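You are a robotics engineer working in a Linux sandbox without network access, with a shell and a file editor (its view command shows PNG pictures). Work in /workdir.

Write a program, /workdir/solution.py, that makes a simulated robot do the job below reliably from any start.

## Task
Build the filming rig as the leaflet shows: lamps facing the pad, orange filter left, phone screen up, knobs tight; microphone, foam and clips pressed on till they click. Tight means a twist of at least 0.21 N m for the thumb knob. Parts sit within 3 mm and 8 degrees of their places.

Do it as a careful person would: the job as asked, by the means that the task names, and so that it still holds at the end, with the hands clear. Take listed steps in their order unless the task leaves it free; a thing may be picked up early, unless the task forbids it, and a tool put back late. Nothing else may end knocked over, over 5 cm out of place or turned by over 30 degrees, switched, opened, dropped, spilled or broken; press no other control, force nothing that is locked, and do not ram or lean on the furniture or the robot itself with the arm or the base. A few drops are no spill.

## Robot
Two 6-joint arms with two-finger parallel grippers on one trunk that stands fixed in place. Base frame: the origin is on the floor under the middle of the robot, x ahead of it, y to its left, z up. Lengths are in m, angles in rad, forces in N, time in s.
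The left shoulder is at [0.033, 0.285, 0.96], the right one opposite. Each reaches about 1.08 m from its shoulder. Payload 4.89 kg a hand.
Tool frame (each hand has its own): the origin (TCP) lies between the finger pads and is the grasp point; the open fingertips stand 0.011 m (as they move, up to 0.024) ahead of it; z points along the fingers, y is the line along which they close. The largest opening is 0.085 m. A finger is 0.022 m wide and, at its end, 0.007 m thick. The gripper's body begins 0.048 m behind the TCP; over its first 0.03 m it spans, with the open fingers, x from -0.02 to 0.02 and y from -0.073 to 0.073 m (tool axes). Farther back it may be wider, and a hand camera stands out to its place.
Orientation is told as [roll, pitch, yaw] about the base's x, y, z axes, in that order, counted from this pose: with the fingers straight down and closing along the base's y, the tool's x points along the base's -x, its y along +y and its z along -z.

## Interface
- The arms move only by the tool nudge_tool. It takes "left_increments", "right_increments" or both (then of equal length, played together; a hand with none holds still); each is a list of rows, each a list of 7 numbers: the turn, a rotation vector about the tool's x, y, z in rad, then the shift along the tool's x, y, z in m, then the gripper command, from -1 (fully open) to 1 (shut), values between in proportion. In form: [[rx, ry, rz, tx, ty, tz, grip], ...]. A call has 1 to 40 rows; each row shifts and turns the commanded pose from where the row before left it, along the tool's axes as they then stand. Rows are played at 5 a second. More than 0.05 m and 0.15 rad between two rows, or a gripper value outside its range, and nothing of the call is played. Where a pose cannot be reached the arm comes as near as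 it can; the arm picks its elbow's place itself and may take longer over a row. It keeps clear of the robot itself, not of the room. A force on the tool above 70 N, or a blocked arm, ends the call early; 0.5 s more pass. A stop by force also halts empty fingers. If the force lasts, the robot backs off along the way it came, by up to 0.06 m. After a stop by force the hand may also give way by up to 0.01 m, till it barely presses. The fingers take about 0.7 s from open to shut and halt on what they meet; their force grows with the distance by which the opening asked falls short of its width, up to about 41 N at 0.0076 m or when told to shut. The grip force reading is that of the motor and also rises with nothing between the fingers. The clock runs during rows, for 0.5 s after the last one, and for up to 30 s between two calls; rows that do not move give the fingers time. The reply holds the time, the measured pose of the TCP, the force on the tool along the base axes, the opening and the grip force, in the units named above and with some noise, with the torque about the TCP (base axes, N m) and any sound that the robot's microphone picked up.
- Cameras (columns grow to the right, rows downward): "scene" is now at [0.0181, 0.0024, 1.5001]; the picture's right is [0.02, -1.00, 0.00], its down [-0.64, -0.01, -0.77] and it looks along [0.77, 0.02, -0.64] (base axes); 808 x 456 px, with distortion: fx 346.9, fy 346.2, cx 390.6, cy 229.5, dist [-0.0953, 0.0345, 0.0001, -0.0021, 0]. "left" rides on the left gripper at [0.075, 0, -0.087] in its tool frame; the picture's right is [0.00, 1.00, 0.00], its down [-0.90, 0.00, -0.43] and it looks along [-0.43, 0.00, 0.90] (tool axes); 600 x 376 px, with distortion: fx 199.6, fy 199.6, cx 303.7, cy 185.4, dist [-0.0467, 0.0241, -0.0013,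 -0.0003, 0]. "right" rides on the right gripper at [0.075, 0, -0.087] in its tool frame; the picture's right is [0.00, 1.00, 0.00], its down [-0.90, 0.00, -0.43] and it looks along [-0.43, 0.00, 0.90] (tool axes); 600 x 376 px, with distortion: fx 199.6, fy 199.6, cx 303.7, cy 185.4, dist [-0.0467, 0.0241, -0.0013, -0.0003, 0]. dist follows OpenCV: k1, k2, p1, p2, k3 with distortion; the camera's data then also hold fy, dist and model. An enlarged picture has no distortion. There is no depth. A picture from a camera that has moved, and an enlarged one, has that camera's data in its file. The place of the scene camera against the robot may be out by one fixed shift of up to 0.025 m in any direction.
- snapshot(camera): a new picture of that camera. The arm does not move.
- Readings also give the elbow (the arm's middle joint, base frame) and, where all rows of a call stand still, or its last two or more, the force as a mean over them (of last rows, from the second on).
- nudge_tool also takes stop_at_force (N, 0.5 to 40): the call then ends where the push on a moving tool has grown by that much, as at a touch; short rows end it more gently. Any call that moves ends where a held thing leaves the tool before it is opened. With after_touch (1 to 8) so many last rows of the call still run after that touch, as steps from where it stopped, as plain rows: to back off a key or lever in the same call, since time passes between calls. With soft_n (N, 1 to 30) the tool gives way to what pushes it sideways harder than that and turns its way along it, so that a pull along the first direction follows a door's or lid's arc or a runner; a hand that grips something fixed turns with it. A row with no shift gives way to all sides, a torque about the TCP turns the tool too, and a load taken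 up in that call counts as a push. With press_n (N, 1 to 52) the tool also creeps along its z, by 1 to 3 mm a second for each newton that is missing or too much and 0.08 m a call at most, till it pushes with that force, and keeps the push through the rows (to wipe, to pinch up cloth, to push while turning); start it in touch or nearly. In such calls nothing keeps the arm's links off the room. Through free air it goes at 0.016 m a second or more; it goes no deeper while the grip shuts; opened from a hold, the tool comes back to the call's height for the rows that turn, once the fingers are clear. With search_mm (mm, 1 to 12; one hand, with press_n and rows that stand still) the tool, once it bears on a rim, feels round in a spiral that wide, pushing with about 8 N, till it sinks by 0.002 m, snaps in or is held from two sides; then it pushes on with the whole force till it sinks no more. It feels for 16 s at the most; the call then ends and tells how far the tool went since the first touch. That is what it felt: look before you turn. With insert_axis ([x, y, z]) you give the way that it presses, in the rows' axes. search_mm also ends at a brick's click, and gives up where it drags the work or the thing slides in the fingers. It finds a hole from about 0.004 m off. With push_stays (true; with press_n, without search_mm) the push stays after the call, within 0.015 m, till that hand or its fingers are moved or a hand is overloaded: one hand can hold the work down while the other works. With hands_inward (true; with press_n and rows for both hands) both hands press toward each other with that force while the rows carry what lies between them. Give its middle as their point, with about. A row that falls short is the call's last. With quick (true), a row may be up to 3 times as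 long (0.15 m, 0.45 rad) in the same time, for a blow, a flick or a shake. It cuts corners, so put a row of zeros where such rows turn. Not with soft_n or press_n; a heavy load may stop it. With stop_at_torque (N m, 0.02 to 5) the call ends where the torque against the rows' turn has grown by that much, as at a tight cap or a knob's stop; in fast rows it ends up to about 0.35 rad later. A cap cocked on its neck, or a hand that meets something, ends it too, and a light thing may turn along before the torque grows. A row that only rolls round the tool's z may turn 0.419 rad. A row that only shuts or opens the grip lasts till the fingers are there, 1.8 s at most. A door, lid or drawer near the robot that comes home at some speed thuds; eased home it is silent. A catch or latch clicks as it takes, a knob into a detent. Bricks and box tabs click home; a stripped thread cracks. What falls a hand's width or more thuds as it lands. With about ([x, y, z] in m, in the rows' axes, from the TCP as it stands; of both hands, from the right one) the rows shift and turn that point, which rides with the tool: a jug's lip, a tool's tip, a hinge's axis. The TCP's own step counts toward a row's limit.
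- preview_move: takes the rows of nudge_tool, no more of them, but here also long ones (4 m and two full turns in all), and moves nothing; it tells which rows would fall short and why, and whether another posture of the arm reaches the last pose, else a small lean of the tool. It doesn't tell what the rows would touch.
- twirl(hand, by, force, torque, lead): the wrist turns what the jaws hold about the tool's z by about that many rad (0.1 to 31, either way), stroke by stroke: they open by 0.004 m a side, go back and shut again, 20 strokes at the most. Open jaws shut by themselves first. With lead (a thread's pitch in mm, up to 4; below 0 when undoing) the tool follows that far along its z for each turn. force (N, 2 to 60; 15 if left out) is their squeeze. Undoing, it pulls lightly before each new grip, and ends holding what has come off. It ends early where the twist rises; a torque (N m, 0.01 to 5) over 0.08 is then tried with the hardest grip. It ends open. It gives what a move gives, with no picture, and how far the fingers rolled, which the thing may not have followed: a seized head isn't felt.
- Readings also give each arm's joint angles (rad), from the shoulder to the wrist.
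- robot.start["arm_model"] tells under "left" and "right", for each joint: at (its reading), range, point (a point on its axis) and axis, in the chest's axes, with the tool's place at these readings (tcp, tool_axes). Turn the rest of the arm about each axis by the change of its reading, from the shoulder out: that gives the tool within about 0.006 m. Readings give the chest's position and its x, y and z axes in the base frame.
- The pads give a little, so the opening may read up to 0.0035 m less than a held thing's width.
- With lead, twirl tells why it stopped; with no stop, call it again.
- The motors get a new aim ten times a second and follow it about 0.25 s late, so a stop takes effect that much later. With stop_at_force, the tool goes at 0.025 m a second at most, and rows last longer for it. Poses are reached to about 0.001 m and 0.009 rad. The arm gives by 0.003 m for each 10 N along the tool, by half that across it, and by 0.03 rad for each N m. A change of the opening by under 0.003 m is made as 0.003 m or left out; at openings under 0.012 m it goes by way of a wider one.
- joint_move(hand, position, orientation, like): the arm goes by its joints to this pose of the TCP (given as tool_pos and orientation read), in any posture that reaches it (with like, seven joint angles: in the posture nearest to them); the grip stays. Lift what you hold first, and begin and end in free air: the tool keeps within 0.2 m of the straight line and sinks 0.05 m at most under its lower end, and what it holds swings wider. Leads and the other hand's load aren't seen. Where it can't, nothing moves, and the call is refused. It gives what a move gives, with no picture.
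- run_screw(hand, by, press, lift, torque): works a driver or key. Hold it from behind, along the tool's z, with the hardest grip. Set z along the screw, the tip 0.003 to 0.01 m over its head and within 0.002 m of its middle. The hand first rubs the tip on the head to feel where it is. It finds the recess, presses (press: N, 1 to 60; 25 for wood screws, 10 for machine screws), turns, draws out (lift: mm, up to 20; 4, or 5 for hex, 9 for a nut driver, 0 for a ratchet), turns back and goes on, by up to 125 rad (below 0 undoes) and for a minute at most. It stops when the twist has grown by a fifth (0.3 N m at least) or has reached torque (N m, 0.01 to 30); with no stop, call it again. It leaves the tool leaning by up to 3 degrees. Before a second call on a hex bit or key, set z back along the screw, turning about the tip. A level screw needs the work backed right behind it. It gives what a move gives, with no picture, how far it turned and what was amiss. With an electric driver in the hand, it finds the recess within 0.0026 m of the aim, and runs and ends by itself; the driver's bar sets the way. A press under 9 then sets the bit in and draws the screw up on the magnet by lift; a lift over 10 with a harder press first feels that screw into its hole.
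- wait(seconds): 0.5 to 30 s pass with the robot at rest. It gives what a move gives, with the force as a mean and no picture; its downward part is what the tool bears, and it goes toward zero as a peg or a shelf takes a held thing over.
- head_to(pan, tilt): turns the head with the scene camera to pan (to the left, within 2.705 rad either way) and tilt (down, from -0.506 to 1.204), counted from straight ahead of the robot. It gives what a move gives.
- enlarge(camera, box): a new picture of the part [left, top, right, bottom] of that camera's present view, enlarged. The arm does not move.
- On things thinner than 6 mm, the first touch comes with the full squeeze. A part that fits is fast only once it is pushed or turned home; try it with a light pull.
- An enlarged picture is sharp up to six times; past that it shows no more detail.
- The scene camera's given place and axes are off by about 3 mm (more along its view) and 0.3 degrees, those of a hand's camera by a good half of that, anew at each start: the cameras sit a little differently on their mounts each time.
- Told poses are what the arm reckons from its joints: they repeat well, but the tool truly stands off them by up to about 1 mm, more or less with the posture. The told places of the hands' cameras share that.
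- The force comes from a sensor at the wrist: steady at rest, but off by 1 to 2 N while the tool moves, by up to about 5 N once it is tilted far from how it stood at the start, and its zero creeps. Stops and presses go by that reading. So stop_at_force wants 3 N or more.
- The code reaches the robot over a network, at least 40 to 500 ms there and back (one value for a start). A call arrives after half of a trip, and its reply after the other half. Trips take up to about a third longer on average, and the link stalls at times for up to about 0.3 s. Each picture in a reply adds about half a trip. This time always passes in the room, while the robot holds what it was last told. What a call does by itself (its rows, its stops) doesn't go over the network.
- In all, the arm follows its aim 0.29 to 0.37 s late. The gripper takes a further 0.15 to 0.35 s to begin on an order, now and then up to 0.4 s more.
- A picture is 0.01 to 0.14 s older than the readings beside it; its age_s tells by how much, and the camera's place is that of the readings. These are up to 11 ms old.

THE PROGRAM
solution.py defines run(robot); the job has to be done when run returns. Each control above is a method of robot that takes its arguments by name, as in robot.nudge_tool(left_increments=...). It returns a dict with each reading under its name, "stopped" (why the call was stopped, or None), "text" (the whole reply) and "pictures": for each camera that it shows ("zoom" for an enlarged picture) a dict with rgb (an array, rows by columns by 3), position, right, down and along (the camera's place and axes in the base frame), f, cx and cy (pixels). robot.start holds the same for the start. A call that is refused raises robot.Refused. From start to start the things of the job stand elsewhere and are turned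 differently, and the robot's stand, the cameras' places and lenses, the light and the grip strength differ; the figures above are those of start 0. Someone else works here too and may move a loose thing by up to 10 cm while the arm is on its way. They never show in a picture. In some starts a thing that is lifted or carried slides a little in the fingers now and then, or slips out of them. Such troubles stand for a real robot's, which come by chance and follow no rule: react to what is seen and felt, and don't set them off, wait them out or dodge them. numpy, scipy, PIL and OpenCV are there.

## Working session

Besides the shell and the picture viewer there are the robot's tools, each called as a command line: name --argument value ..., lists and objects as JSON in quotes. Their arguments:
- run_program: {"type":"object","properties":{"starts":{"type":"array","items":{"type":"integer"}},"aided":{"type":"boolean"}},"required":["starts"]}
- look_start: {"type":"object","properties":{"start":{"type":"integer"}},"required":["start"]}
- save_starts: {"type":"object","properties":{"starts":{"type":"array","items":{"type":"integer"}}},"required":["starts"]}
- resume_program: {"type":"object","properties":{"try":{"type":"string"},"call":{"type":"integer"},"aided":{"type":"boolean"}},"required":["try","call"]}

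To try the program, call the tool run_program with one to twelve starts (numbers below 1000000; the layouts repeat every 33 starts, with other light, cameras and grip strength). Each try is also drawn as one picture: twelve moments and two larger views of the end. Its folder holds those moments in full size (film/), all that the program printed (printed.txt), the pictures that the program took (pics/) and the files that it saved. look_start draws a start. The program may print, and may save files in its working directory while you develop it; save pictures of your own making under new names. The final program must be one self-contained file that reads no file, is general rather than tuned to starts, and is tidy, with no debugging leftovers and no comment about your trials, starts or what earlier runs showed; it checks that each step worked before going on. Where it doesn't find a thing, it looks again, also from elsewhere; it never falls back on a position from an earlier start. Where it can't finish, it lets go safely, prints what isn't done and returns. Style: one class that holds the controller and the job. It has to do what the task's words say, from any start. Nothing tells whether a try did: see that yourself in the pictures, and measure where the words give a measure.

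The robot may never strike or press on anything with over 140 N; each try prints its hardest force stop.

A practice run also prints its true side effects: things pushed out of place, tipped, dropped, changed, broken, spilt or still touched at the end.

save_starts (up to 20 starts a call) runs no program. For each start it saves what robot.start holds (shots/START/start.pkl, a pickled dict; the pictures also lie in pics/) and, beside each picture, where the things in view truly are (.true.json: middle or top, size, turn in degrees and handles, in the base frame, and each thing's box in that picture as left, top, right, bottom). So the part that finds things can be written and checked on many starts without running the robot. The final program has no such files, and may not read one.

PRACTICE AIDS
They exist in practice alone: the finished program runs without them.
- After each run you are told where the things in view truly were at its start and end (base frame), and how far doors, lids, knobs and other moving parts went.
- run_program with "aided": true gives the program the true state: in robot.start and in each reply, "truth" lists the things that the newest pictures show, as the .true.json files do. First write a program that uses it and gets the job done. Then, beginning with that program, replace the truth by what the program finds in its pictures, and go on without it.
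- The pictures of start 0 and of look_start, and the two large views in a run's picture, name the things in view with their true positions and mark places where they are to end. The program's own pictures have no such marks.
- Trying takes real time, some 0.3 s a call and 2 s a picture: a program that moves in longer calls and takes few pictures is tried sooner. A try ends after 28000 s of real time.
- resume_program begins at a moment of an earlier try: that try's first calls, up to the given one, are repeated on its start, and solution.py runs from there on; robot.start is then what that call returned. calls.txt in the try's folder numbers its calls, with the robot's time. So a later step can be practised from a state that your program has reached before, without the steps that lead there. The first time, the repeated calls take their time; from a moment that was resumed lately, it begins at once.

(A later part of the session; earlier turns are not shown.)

View /workdir/tmp/a.png

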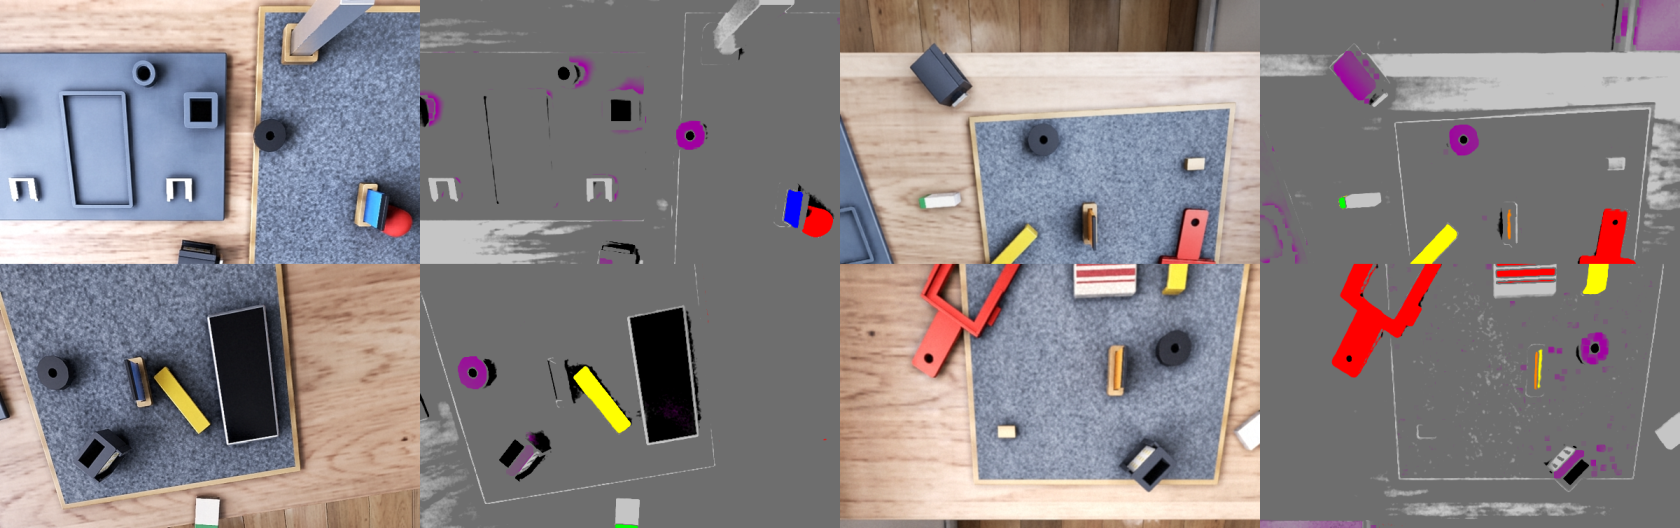

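```bash
cd /workdir; ls; wc -l src/*.py *.py
```

```text
__pycache__
base0.py
caltest.py
data
dev.py
findtest.py
load.py
measure.py
mont.py
padfit.py
pics
runs
shots
solution.py
src
start0
tmp
tones.py
tri.py
util.py
  192 src/a_geom.py
   83 src/b_shapes.py
  174 src/c_vision.py
  125 src/d_arm.py
  148 src/e_find.py
  157 src/m_class.py
   77 base0.py
   35 caltest.py
   47 dev.py
   39 findtest.py
    5 load.py
  100 measure.py
   16 mont.py
   43 padfit.py
   17 solution.py
   27 tones.py
   37 tri.py
    4 util.py
 1326 total
```

```bash
cd /workdir; cat src/a_geom.py src/b_shapes.py
```

```text
"""Builds the overhead filming rig of the leaflet with two arms.

Parts are found by matching solid models to the pictures of the hand cameras. Grips and paths are
planned against those models, tumbled parts are stood up by regripping, every part is measured
in the hand before it is fitted, and every step is checked by feel and by sight.
Shapes are given in mm, everything else is in m and rad. Poses are 4 x 4 matrices.
"""
from itertools import product
from types import SimpleNamespace as Record

import cv2
import numpy as np
from scipy.spatial import ConvexHull
from scipy.spatial.transform import Rotation

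MM = 0.001
X, Y, Z = np.eye(3)
DOWN = np.diag([-1.0, 1.0, -1.0])
TABLE, MAT = 0.74, 0.748
TONES = ("red", "orange", "yellow", "green", "blue", "white", "dark", "black", "hole", "slate", "felt", "brass", "steel")


# ---------------------------------------------------------------- poses

def rot(vector):
    return Rotation.from_rotvec(vector).as_matrix()


def rotvec(matrix):
    return Rotation.from_matrix(matrix).as_rotvec()


def pose(position=(0, 0, 0), turn=None):
    T = np.eye(4)
    T[:3, 3] = position
    if turn is not None:
        T[:3, :3] = turn
    return T


def inv(T):
    out = np.zeros(np.shape(T))
    out[..., :3, :3] = np.swapaxes(T[..., :3, :3], -1, -2)
    out[..., :3, 3] = -np.einsum("...ji,...j->...i", T[..., :3, :3], T[..., :3, 3])
    out[..., 3, 3] = 1
    return out


def place(T, points):
    """Points carried by one pose or by a stack of poses."""
    points = np.asarray(points, float)
    if points.ndim == 1:
        return T[..., :3, :3] @ points + T[..., :3, 3]
    return points @ np.swapaxes(T[..., :3, :3], -1, -2) + T[..., None, :3, 3]


def shifted(T, offset):
    out = np.array(T)
    out[..., :3, 3] += offset
    return out


def unit(v):
    return v / np.maximum(np.linalg.norm(v, axis=-1, keepdims=True), 1e-12)


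def angle(a, b):
    return np.arccos(np.clip(np.sum(unit(a) * unit(b), -1), -1, 1))


def turn_onto(a, b):
    """The smallest rotation that takes direction a to direction b."""
    axis = np.cross(a, b)
    if np.linalg.norm(axis) < 1e-9:
        axis = np.cross(a, X if abs(a[0]) < 0.9 else Y)
    return rot(unit(axis) * angle(a, b))


# ---------------------------------------------------------------- solid models

def box(xs, ys, zs, tone, radius=0.0, pillow=False):
    """A block whose upright edges may be rounded; a pillow is rounded on all edges."""
    if pillow:
        layers = [(radius * (1 - np.cos(a)), radius * (1 - np.sin(a))) for a in np.radians([0, 30, 60, 90])]
        return np.vstack([box((xs[0] + i, xs[1] - i), (ys[0] + i, ys[1] - i), (zs[0] + j, zs[1] - j), tone,
                              radius - 0.9 * i)[0] for i, j in layers]), tone
    if radius:
        outline = [(cx + radius * np.cos(a), cy + radius * np.sin(a))
                   for k, (cx, cy) in enumerate([(xs[1] - radius, ys[1] - radius), (xs[0] + radius, ys[1] - radius),
                                                 (xs[0] + radius, ys[0] + radius), (xs[1] - radius, ys[0] + radius)])
                   for a in (k + np.array([0, 1 / 3, 2 / 3, 1])) * np.pi / 2]
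    else:
        outline = [(x, y) for x in xs for y in ys]
    return np.array([(x, y, z) for x, y in outline for z in zs]) * MM, tone


def lathe(profile, tone, at=(0, 0)):
    """A convex body of revolution from (radius, z) pairs."""
    turns = np.arange(24) * np.pi / 12
    return np.array([(at[0] + r * np.cos(a), at[1] + r * np.sin(a), z) for r, z in profile for a in turns]) * MM, tone


def panel(xs, ys, zs, normal, tone):
    """A rectangular opening or marking on a face; one of the three ranges is a single number."""
    spans = [np.broadcast_to(s, 2) for s in (xs, ys, zs)]
    a, b = [k for k in range(3) if not normal[k]]
    corners = np.tile([float(s[0]) for s in spans], (4, 1))
    corners[[1, 2], a], corners[[2, 3], b] = spans[a][1], spans[b][1]
    return corners * MM, normal, tone


def disc(radius, z, normal, tone, at=(0, 0)):
    """A round opening or marking on a level face."""
    return lathe([(radius, z)], tone, at)[0], normal, tone


def both(width):
    return -width, width


def span(a, b):
    return min(a, b), max(a, b)


def depths(shape, points):
    """How far each point lies outside of each solid of the shape (below zero: inside)."""
    return np.maximum.reduceat(points @ shape.planes[:, :3].T + shape.planes[:, 3], shape.first, axis=-1)


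def hidden(shape, points, eye, shrink=0.25 * MM):
    """Which points have the shape between them and the eye."""
    a = points @ shape.planes[:, :3].T + shape.planes[:, 3] + shrink
    b = (eye - points) @ shape.planes[:, :3].T
    t = -a / np.where(np.abs(b) < 1e-12, 1e-12, b)
    enter = np.maximum.reduceat(np.where(b < -1e-12, t, 0), shape.first, axis=1)
    leave = np.minimum.reduceat(np.where(b < -1e-12, 1, t), shape.first, axis=1)
    return (np.maximum(enter, 0) < np.minimum(leave, 1)).any(1)


def along_edge(a, b, pitch):
    count = max(1, round(np.linalg.norm(b - a) / pitch))
    return a + (b - a) * (np.arange(count)[:, None] + 0.5) / count


def make_shape(solids, marks=(), pitch=2.0):
    """Planes, edge samples and coloured surface samples of a union of convex solids."""
    pitch *= MM
    hulls = [ConvexHull(points) for points, _ in solids]
    planes = [np.unique(hull.equations.round(7) + 0.0, axis=0) for hull in hulls]
    shape = Record(planes=np.vstack(planes), first=np.cumsum([0] + [len(p) for p in planes[:-1]]),
                   solids=[points for points, _ in solids], pitch=pitch, aspects={})
    shape.corners = np.vstack(shape.solids)
    shape.low, shape.high = shape.corners.min(0), shape.corners.max(0)
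    shape.middle = (shape.low + shape.high) / 2
    shape.radius = np.linalg.norm(shape.corners - shape.middle, axis=1).max()
    tones = np.array([tone for _, tone in solids])
    random = np.random.default_rng(0)
    edges, skin = [], []
    for k, hull in enumerate(hulls):
        normals = hull.equations[:, :3]
        for i, corners in enumerate(hull.points[hull.simplices]):
            area = np.linalg.norm(np.cross(corners[1] - corners[0], corners[2] - corners[0])) / 2
            count = int(area / (1.5 * pitch) ** 2 + random.random())
            skin += [(p, normals[i], tones[k]) for p in random.dirichlet([1, 1, 1], count) @ corners]
            for j, other in enumerate(hull.neighbors[i]):
                n1, n2 = normals[i], normals[other]
                if other < i or n1 @ n2 > 0.9999:
                    continue
                a, b = np.delete(corners, j, 0)
                if np.linalg.norm(b - a) < 0.45 * pitch * random.random():
                    continue
                points = along_edge(a, b, pitch)
                on1, on2 = unit(n1 * (n1 @ n2) - n2), unit(n2 * (n1 @ n2) - n1)
                over1, over2, beyond = (depths(shape, points + 0.1 * MM * v) < 0 for v in (n1 + on1, n2 + on2, n1 + n2))
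                for p, c1, c2, c3 in zip(points, over1, over2, beyond):
                    flush = c1.any() != c2.any() and not c3.any()
                    if c1.any() and c2.any() or flush and tones[(c1 | c2).argmax()] <= tones[k]:
                        continue
                    face1, face2 = (n2 if c1.any() else n1), (n1 if c2.any() else n2)
                    edges.append((p, unit(b - a), face1, face2, n1 @ n2 < 0.75, 0.5 if c3.any() else 1.0))
    skin = [s for s in skin if depths(shape, s[0] + 0.1 * MM * s[1]).min() > 0]
    for outline, normal, tone in marks:
        middle = outline.mean(0)
        for a, b in zip(outline, np.roll(outline, -1, 0)):
            edges += [(p, unit(b - a), normal, normal, True, 1.0) for p in along_edge(a, b, pitch)]
        outward = np.cross(np.roll(outline, -1, 0) - outline, normal)
        outward *= np.sign(np.sum(outward * (outline - middle), 1))[:, None]
        skin = [(p, n, tone if n @ normal > 0.9 and abs((p - middle) @ normal) < MM
                 and (np.sum((p - outline) * outward, 1) < 0).all() else old) for p, n, old in skin]
    shape.edge, shape.tangent, shape.face1, shape.face2, shape.sharp, shape.weight = map(np.array, zip(*edges))
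    shape.skin, shape.skin_normal, shape.skin_tone = map(np.array, zip(*[(p, n, TONES.index(t)) for p, n, t in skin]))
    return shape


# Places on the base, whose x runs to the rig's right and y to its back.
PAD_AT, RING_AT, SHOE_AT, SOCKET_AT = (0, -10), (55, 64.3), (85, -50), (110, 30)


def part_shapes():
    """The parts, each with z up as it stands in the rig and its origin under its middle."""
    sides = (-1, 1)
    base = [box(both(134.8), both(84.9), (0, 8), "slate", 2), lathe([(11, 8), (11, 25)], "slate", RING_AT)]
    base_marks = [disc(6.5, 24, Z, "hole", RING_AT)]
    for s in sides:
        shoe, socket = SHOE_AT[0] * s, SOCKET_AT[0] * s
        base += [box(span(29.85 * s, 33.85 * s), (-69.9, 49.9), (8, 12), "slate"),
                 box(both(29.85), span(PAD_AT[1] + 56.1 * s, PAD_AT[1] + 59.9 * s), (8, 12), "slate"),
                 box((socket - 15.85, socket + 15.85), (14.15, 45.85), (8, 39.5), "slate", 3),
                 box((shoe - 13.55, shoe + 13.55), (-39.8, -36.7), (8, 14.7), "steel")]
        base_marks.append(panel((socket - 10.3, socket + 10.3), (19.7, 40.3), 39, Z, "hole"))
        for t in sides:
            base += [box(span(shoe + 10.5 * t, shoe + 13.55 * t), (-62.2, -39.8), (8, 12.5), "steel"),
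                     box(span(shoe + 6.75 * t, shoe + 13.55 * t), (-59.2, -39.8), (12.5, 14.7), "steel")]

    lamp = [box((-16, 10), both(19.85), (9.2, 49), "dark", 2), box(both(6), both(6), (3.1, 9.2), "dark"),
            box(both(10), both(10), (0, 3.1), "steel", 2), box((10, 16.3), both(19.85), (9.2, 12), "dark")]
    lamp += [box((10, 16.3), span(18.1 * s, 19.85 * s), (12, 49), "dark") for s in sides]
    lamp += [box((14.3, 16.3), span(15.1 * s, 18.1 * s), (12, 46), "dark") for s in sides]
    lamp_marks = [panel((-12.1, 0.05), both(14), 49, Z, "hole"), panel(10, both(15.2), (14.7, 46.3), X, "white")]

    bridge = [box(span(56 * s, 65 * s), both(31.4), (0, 7.5), "red") for s in sides]
    for s in sides:
        bridge += [box(span(65 * s, 124.4 * s), both(13), (0, 7.5), "red", 3),
                   box(both(56), span(21 * s, 31.4 * s), (0, 7.5), "red"),
                   box(span(63.2 * s, 65.9 * s), both(31.4), (7.5, 12.3), "red")]
        for t in sides:
            bridge += [box(span(18.1 * s, 63.2 * s), span(28.7 * t, 31.4 * t), (7.5, 12.3), "red"),
                       box(span(31 * s, 49 * s), span(31.4 * t, 35.9 * t), (0, 3.3), "red")]
    bridge_marks = [disc(4.6, z, n, "hole", (SOCKET_AT[0] * s, 0)) for s in sides for z, n in ((7.5, Z), (0, -Z))]

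    def gel(tone):
        return make_shape([box(both(1.55), both(17.45), (0, 42.6), tone), box(both(1.55), both(17.45), (42.6, 52), "black")])

    return {
        "base": make_shape(base, base_marks, 3),
        "pad": make_shape([box(both(29.1), both(55.2), (0, 13), "white", 2.5, True)],
                          [panel(both(27), span(35 * s, 41 * s), 13, Z, "red") for s in sides], 3),
        "microphone": make_shape([lathe([(5, 0), (6, 1), (6, 15)], "steel"), lathe([(8.9, 15), (8.9, 70)], "black"),
                                  lathe([(7.1, 70), (7.1, 85.8), (5.4, 87.6)], "steel")]),
        "foam": make_shape([lathe([(15, 0), (15, 24), (12, 30), (6, 34)], "red")], [disc(9, 0, -Z, "red")]),
        "lamp": make_shape(lamp, lamp_marks),
        "battery": make_shape([box(both(5.4), both(13.35), (0, 31.2), "white"),
                               box(both(5.4), both(13.35), (31.2, 37.8), "green")]),
        "orange filter": gel("orange"),
        "blue filter": gel("blue"),
        "upright": make_shape([box(both(9.85), both(9.85), (0, 149.7), "steel"),
                               lathe([(4, 149.7), (4, 170.6), (3, 171.6)], "steel")], pitch=3),
        "bridge": make_shape(bridge, bridge_marks, 3),
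        "knob": make_shape([lathe([(8, 0), (8, 6.5)], "dark"), lathe([(15.9, 6.5), (15.9, 18.5)], "dark")],
                           [disc(4.2, 18.5, Z, "hole")]),
        "phone": make_shape([box(both(62.5), both(28), (0, 9), "steel", 2.5, True)],
                            [panel(both(59.8), both(25.6), 9, Z, "black")], 3),
        "clip": make_shape([box(both(8), both(35.5), (14.2, 18), "yellow")]
                           + [box(both(8), span(32.3 * s, 35.5 * s), (0, 14.2), "yellow") for s in sides]),
    }


def fixture_shapes():
    """The robot's open fingertips, and what else stands on the table."""
    outline = [(s * (5.95 + 5 * np.cos(a)), 6 + 5 * np.sin(a)) for s in (-1, 1) for a in np.radians([0, 30, 60, 90])]
    outline += [(-10.95, -26.35), (10.95, -26.35)]
    tips = [(np.array([(x, s * y, z) for x, z in outline for y in ys]) * MM, tone)
            for s in (-1, 1) for ys, tone in (((42.6, 44.1), "black"), ((44.1, 49.2), "steel"))]

    def stand(x, y, length, width, height):
        return box((x - length / 2, x + length / 2), (y - width / 2, y + width / 2), (8, 8 + height), "brass")

    def tray(side, stands):
        stands += [stand(120, 100 * side, 33, 33, 16), stand(-35, 15 * side, 45, 15, 12)]
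        return make_shape([box(both(155), both(140), (0, 8), "brass")] + stands, [panel(both(150), both(135), 8, Z, "felt")], 5)

    wedge = np.array([(x, y, z) for x, z in ((0, 0), (125, 269), (200, 0)) for y in both(211)]) * MM
    return {"fingertips": make_shape(tips, pitch=1), "leaflet": make_shape([(wedge, "white")], pitch=10),
            "left tray": tray(-1, [stand(x, 100, 12, 18, 10) for x in (-95, 95)]),
            "right tray": tray(1, [stand(110, -90, 26, 26, 14)] + [stand(x, -90, 12, 36, 8) for x in (-90, -10)])}
```

```bash
cd /workdir; cat src/c_vision.py src/d_arm.py
```

```text
# ---------------------------------------------------------------- pictures

def project(view, points):
    """Pixels and depths of points in an undistorted view."""
    local = (points - view.pose[:3, 3]) @ view.pose[:3, :3]
    depth = np.maximum(local[..., 2], 1e-3)
    return local[..., :2] / depth[..., None] * view.f + view.centre, depth


def in_frame(view, pixels, border=2):
    height, width = view.rgb.shape[:2]
    inside = (pixels > border) & (pixels + border < np.array([width - 1, height - 1], np.float32))
    return inside[..., 0] & inside[..., 1]


def unblocked(view, points, others):
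    """Which points none of the other things, given as (shape, pose), hide."""
    eye, free = view.pose[:3, 3], np.ones(len(points), bool)
    if not len(points):
        return free
    middle = points.mean(0)
    spread, sight = np.linalg.norm(points - middle, axis=1).max(), eye - middle
    for shape, T in list(others) + view.blockers:
        offset = place(T, shape.middle) - middle
        if np.linalg.norm(offset - sight * np.clip(offset @ sight / (sight @ sight), 0, 1)) < shape.radius + spread:
            back = inv(T)
            free &= ~hidden(shape, place(back, points), place(back, eye), -0.2 * MM)
    return free


def visible_edges(shape, T, view, others=(), most=None):
    """Indices of the edge samples that the view shows."""
    eye = place(inv(T), view.pose[:3, 3])
    sight = unit(eye - shape.edge)
    front1, front2 = np.sum(sight * shape.face1, 1), np.sum(sight * shape.face2, 1)
    shown = np.where(shape.sharp, np.maximum(front1, front2) > 0.02, front1 * front2 < 0)
    index = np.flatnonzero(shown & (np.abs(np.sum(sight * shape.tangent, 1)) < 0.97))
    index = index[in_frame(view, project(view, place(T, shape.edge[index]))[0], 4)]
    if most and len(index) > most:
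        index = index[np.linspace(0, len(index) - 1, most).astype(int)]
    index = index[~hidden(shape, shape.edge[index], eye)]
    return index[unblocked(view, place(T, shape.edge[index]), others)]


def find_edges(view, points, tangents, reach):
    """Looks across each model edge, that far, for the picture's edge.

    Gives the planes through the eye that hold the edges found (as normals) and their contrast.
    """
    pixels, depth = project(view, points)
    along = unit(project(view, points + 0.1 * MM * tangents)[0] - pixels)
    across = along[:, ::-1] * [-1, 1]
    limit = max(2.5, reach * view.f / np.median(depth))
    step = max(0.7, limit / 14)
    steps = np.arange(-int(limit / step) - 2, int(limit / step) + 3) * step
    image = view.sharp if step < 1.3 else view.soft
    profile = 0
    for slide in np.linspace(-2, 2, 3 if step < 1.3 else 5) * max(1.0, 0.5 * MM * view.f / np.median(depth)):
        grid = ((pixels + slide * along)[:, None] + steps[:, None] * across[:, None]).astype(np.float32)
        profile = profile + cv2.remap(image, grid, None, cv2.INTER_LINEAR, borderMode=cv2.BORDER_REPLICATE)
    slope = np.linalg.norm(profile[:, 2:] - profile[:, :-2], axis=2)
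    before, here, after = slope[:, :-2], slope[:, 1:-1], slope[:, 2:]
    contrast = here / profile[:, 2:-2].mean(2) * ((here >= before) & (here > after))
    rows, best = np.arange(len(points)), (np.sqrt(np.minimum(contrast, 0.6)) * np.exp(-0.7 * (steps[2:-2] / limit) ** 2)).argmax(1)
    before, here, after, contrast = before[rows, best], here[rows, best], after[rows, best], contrast[rows, best]
    offset = steps[2:-2][best] + step * 0.5 * (after - before) / np.maximum(2 * here - before - after, 1e-6) * (contrast > 0)
    found = pixels + offset[:, None] * across
    rays = np.c_[(found - view.centre) / view.f, np.ones(len(points))]
    normals = unit(np.cross(rays, np.c_[along, np.zeros(len(points))])) @ view.pose[:3, :3].T
    return normals, contrast


def match_edges(shape, T, view, reach, others=()):
    index = visible_edges(shape, T, view, others, 500)
    if len(index) < 3:
        return index[:0], np.zeros((0, 3)), np.zeros(0)
    normals, contrast = find_edges(view, place(T, shape.edge[index]), shape.tangent[index] @ T[:3, :3].T, reach)
    return index, normals, np.clip((contrast - 0.03) / 0.12, 0, 1) * shape.weight[index]


def refine(shape, T, views, sigma, others=(), reaches=(3, 2, 1.2, 0.7), axes=np.eye(3), prior=None):
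    """Fits the pose to the edges in the views; sigma is its freedom (three shifts, three turns, in axes).

    Gives the pose and the share of the model's edges that the pictures confirm.
    """
    prior = T if prior is None else prior
    stiffness = np.kron(np.eye(2), axes.T) / np.asarray(sigma, float)[:, None]
    support = 0.0
    for reach in np.array(reaches) * MM:
        matches = [match_edges(shape, T, view, reach, others) for view in views]
        index, normals, weights = (np.concatenate(m) for m in zip(*matches))
        if len(index) < 8:
            return T, 0.0
        eyes = np.concatenate([np.tile(v.pose[:3, 3], (len(m[0]), 1)) for v, m in zip(views, matches)])
        grain = np.linalg.norm(eyes - place(T, shape.middle), axis=1) / np.concatenate(
            [np.full(len(m[0]), v.f) for v, m in zip(views, matches)])
        noise = np.hypot(0.15 * MM, 0.5 * grain)
        for _ in range(4):
            points, middle = place(T, shape.edge[index]), place(T, shape.middle)
            miss = np.sum((points - eyes) * normals, 1)
            trust = weights / (1 + (miss / np.maximum(0.3 * reach, noise)) ** 2) ** 2 / (4 * noise) ** 2
            J = np.c_[normals, np.cross(points - middle, normals)]
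            drift = np.r_[middle - place(prior, shape.middle), rotvec(T[:3, :3] @ prior[:3, :3].T)]
            move = -np.linalg.solve(J.T @ (J * trust[:, None]) + stiffness.T @ stiffness,
                                    J.T @ (trust * miss) + stiffness.T @ stiffness @ drift)
            T = pose(middle + move[:3], rot(move[3:])) @ shifted(T, -middle)
        support = np.sum(weights * (np.abs(miss) < 3 * noise)) / shape.weight[index].sum()
    return T, support


def tone_maps(level):
    """How well each pixel fits each of the TONES: 50 for a good fit, -50 for none."""
    def within(value, low, high, blur):
        return np.clip(np.minimum(value - low, high - value) / blur, -1, 1)

    red, blue = (np.log((level[..., k] - 10) / (level[..., 1] - 10)) for k in (0, 2))
    light = level.max(2) - 20
    light /= max(np.percentile(light, 80), 120)
    grey = np.minimum(within(red, -0.3, 0.16, 0.06), within(blue, -0.1, 0.4, 0.06))
    cool = np.minimum(within(blue - red, 0.02, 0.7, 0.1), within(light, 0.25, 9, 0.15))
    ripple = cv2.blur(np.abs(level[..., 1] / cv2.GaussianBlur(level[..., 1], (0, 0), 2) - 1), (5, 5))
    smooth = np.maximum(within(cv2.erode(ripple, np.ones((7, 7))), -9, 0.012, 0.005), -0.5)
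    fits = {
        "red": (within(red, 0.36, 9, 0.12), within(blue, -0.35, 9, 0.1)),
        "orange": (within(red, 0.33, 1.1, 0.1), within(blue, -9, -0.55, 0.15)),
        "yellow": (within(red + blue, -9, -0.22, 0.15), within(red, -0.12, 0.33, 0.06)),
        "green": (within(red, -9, -0.22, 0.12), within(blue, -9, 0.0, 0.06)),
        "blue": (within(red, -9, -0.36, 0.12), within(blue, 0.05, 9, 0.06)),
        "white": (within(red - blue, -0.15, 0.14, 0.08), within(red, -0.1, 0.1, 0.06), 0.6 * within(light, 0.4, 9, 0.4)),
        "dark": (grey, np.maximum(within(light, -9, 0.7, 0.3), -0.3), smooth),
        "black": (grey, within(light, -9, 0.42, 0.25)),
        "hole": (2 * within(light, -9, 0.2, 0.12),),
        "slate": (cool,),
        "felt": (cool,),
        "brass": (within(red - blue, 0.15, 9, 0.15),),
        "steel": (0.3 * within(red - blue, -0.3, 0.35, 0.1),),
    }
    return (50 * np.stack([np.min(fits[tone], 0) for tone in TONES], -1)).astype(np.int8)


def grain_map(level):
    """The direction of clear edges at each pixel, as cosine and sine of twice its angle, weighted from 0 to 1."""
    dx, dy = (cv2.Sobel(level, -1, k, 1 - k) / level.mean(2, keepdims=True) / 8 for k in (1, 0))
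    xx, yy, xy = (dx * dx).sum(2), (dy * dy).sum(2), (dx * dy).sum(2)
    grain = cv2.GaussianBlur(np.dstack([yy - xx, -2 * xy]), (0, 0), 1.2)
    grain /= np.maximum(np.linalg.norm(grain, axis=2), cv2.GaussianBlur(xx + yy, (0, 0), 4) + 0.002)[..., None]
    return grain


def make_view(picture, camera, blockers=()):
    """An undistorted picture with its camera's pose, prepared for matching."""
    level = picture["rgb"].astype(np.float32) + 20
    view = Record(rgb=picture["rgb"], pose=camera, f=float(picture["f"]), centre=np.array([picture["cx"], picture["cy"]]) - 0.5,
                  sharp=cv2.GaussianBlur(level, (0, 0), 0.7), soft=cv2.GaussianBlur(level, (0, 0), 1.5),
                  blockers=list(blockers), free=np.ones(level.shape[:2], np.uint8))
    view.tones, view.grain = tone_maps(view.sharp), grain_map(view.sharp)
    for shape, T in blockers:
        cover(view, shape.solids, T)
    return view


def cover(view, solids, T):
    """Marks the pixels that these solids account for."""
    for points in solids:
        pixels, depth = project(view, place(T, points))
        if depth.min() > 0.01:
            cv2.fillConvexPoly(view.free, cv2.convexHull(pixels.round().astype(np.int32)), 0)


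def told_pose(picture):
    axes = np.array([picture["right"], picture["down"], picture["along"]], float).T
    return pose(picture["position"], Rotation.from_matrix(axes).as_matrix())


# ---------------------------------------------------------------- arms and hands

SIDE = {"left": -1.0, "right": 1.0}
SHOULDER = np.array([0.06, -0.42, 0.96])
UPPER_ARM, FOREARM, OFFSET, WRIST, HAND = 0.425, 0.392, 0.134, 0.1, 0.242
FULL_OPEN = 0.085


def joints_of(hand, T):
    """Elbow-up joint angles for tool poses, and the wrist's distance from the shoulder."""
    mirror = np.array([1, SIDE[hand], 1])
    x, z = T[..., :3, 0] * mirror, T[..., :3, 2] * mirror
    wrist = T[..., :3, 3] * mirror - SHOULDER - HAND * z
    q1 = np.arctan2(wrist[..., 1], wrist[..., 0]) - np.arcsin(np.minimum(OFFSET / np.hypot(wrist[..., 0], wrist[..., 1]), 1))
    out = np.stack([np.cos(q1), np.sin(q1), 0 * q1], -1)
    inward = np.cross(Z, out)
    link = unit(np.cross(z, inward))
    end = wrist - WRIST * link
    ahead, up = np.sum(end * out, -1), end[..., 2]
    stretch = np.hypot(ahead, up)
    q3 = np.arccos(np.clip((stretch ** 2 - UPPER_ARM ** 2 - FOREARM ** 2) / (2 * UPPER_ARM * FOREARM), -1, 1))
    q2 = np.arctan2(ahead, up) - np.arctan2(FOREARM * np.sin(q3), UPPER_ARM + FOREARM * np.cos(q3))
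    q4 = q2 + q3 + np.pi / 2 - np.arctan2(np.sum(link * out, -1), link[..., 2])
    q6 = np.arctan2(np.sum(np.cross(x, link) * z, -1), -np.sum(link * x, -1))
    return np.stack([q1, q2, q3, q4, angle(z, -inward), q6], -1), stretch


def arm_at(hand, q):
    """Tool poses for joint angles, and the centres of balls that cover the arm's links."""
    q1, q2, q3, q4, q5, q6 = (q[..., k, None] for k in range(6))
    out = np.concatenate([np.cos(q1), np.sin(q1), 0 * q1], -1)
    inward = np.cross(Z, out)

    def slope(a):
        return np.sin(a) * out + np.cos(a) * Z

    elbow = SHOULDER + UPPER_ARM * slope(q2)
    end = elbow + FOREARM * slope(q2 + q3)
    link = slope(q2 + q3 - q4 + np.pi / 2)
    knuckle = end + OFFSET * inward
    wrist = knuckle + WRIST * link
    z = np.sin(q5) * slope(q2 + q3 - q4 + np.pi) - np.cos(q5) * inward
    x = -np.cos(q6) * link - np.sin(q6) * np.cross(z, link)
    mirror = np.array([1, SIDE[hand], 1])
    T = np.zeros(q.shape[:-1] + (4, 4))
    T[..., :3, :] = np.stack([x * mirror, np.cross(z * mirror, x * mirror), z * mirror, (wrist + HAND * z) * mirror], -1)
    T[..., 3, 3] = 1
    balls = [end + (elbow - end) * k for k in (0, 0.15, 0.3, 0.5)] + [end - 0.02 * inward, end + 0.065 * inward]
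    balls += [knuckle - 0.02 * link, knuckle + 0.04 * link, wrist - 0.02 * z, wrist + 0.04 * z]
    return T, np.stack(balls, -2) * mirror


LINK_RADIUS = 0.056


def reach_room(hand, T):
    """How far tool poses are from the limits of the arm, in m or its like (below zero: beyond)."""
    q, stretch = joints_of(hand, T)
    return np.min([0.812 - stretch, stretch - 0.3, 0.15 * (3.0 - np.abs(q[..., 5])),
                   0.15 * (1.2 - np.abs(q[..., 4] - np.pi / 2))], 0)


def tip_reach(opening):
    """How far the fingertips stand ahead of the tool's origin."""
    return np.sqrt(0.0575 ** 2 - (opening / 2 - 0.0055) ** 2) - 0.033


def hand_balls(opening):
    """Balls (x, y, z, radius) that cover the hand; the first FINGER_BALLS are its fingertips."""
    half, tip = opening / 2 / MM, tip_reach(opening) / MM
    finger = [(x, half + y, tip - z, 0) for x, z in ((-10, 0), (0, 0), (10, 0), (-11, 2), (11, 2)) for y in (0, 7.3)]
    finger += [(x, half + 3.7, tip - z, 3.7) for x in (-7.3, 0, 7.3) for z in (4, 11, 18, 26, 33)]
    finger += [(x, half + 9.5, tip - z, 4) for x in (-3.5, 3.5) for z in (12, 21, 30)]
    inner, outer = np.array([half + 7.5, tip - 45]), np.array([half + 24, tip - 51])
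    links = [(x, *(inner + k * ([13, -89] - inner)), 8) for x in (-11, 0, 11) for k in (0, 0.3, 0.6)]
    links += [(x, *(outer + k * ([64, -70 - 0.26 * opening / MM] - outer)), 9)
              for x in (-6, 6) for k in (0, 0.25, 0.5, 0.75, 1)]
    links += [(0, half + 14, tip - 42, 9), (0, 45, -92, 14)]
    fingers = [(x, s * y, z, r) for group in (finger, links) for s in (-1, 1) for x, y, z, r in group]
    body = [(0, y, z, r) for y, z, r in ((-10, -70, 21), (10, -70, 21), (-18, -92, 28), (18, -92, 28))]
    body += [(0, 0, z, 42) for z in (-125, -150, -175)] + [(-38, y, z, 19) for y in (-8, 8) for z in (-98, -116)]
    body += [(84, 0, -106, 25), (60, 0, -118, 12)]
    return np.array(fingers + body) * MM


FINGER_BALLS = 62
HAND_MIDDLE, HAND_RADIUS = np.array([0, 0, -0.09]), 0.135


def line(A, B, step=0.02):
    """Poses on the straight way from A to B, without A."""
    shift, turn = B[:3, 3] - A[:3, 3], rotvec(B[:3, :3] @ A[:3, :3].T)
    count = int(max(np.linalg.norm(shift) / step, np.linalg.norm(turn) / (5 * step))) + 1
    return np.array([pose(A[:3, 3] + k * shift, rot(k * turn) @ A[:3, :3]) for k in np.arange(1, count + 1) / count])


def swing(hand, A, B):
    """Poses on the way from A to B by the joints, without A; it starts and ends gently."""
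    qa, qb = joints_of(hand, A)[0], joints_of(hand, B)[0]
    probe = arm_at(hand, np.linspace(qa, qb, 21))[0]
    steps = inv(probe[:-1]) @ probe[1:]
    count = int(26 * max(np.linalg.norm(steps[:, :3, 3], axis=1).max() / 0.045,
                         np.linalg.norm(rotvec(steps[:, :3, :3]), axis=1).max() / 0.14)) + 1
    share = np.arange(1, count + 1) / count
    share -= 0.045 * np.sin(2 * np.pi * share)
    return np.concatenate([arm_at(hand, qa + share[:-1, None] * (qb - qa))[0], B[None]])


def raised(hand, T, height):
    """The pose that much higher, drawn in toward the shoulder as far as reach demands."""
    inward = unit((SHOULDER * [1, SIDE[hand], 1] - T[:3, 3]) * [1, 1, 0])
    options = np.array([shifted(T, height * Z + back * inward) for back in np.arange(0, 0.3, 0.01)])
    return options[np.argmax(reach_room(hand, options) >= min(0.004, reach_room(hand, T)))]


def gap_to(shape, T, points, radii, far=0.05):
    """The distance of each ball from a thing, counted up to far."""
    local = place(inv(T), points)
    gaps = np.linalg.norm(np.maximum(np.maximum(shape.low - local, local - shape.high), 0), axis=-1) - radii
    near = gaps < far
    exact = depths(shape, local[near]).min(-1) - np.broadcast_to(radii, gaps.shape)[near]
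    gaps[near] = np.where(exact + np.broadcast_to(radii, gaps.shape)[near] > 0, np.maximum(exact, gaps[near]), exact)
    return np.minimum(gaps, far)
```

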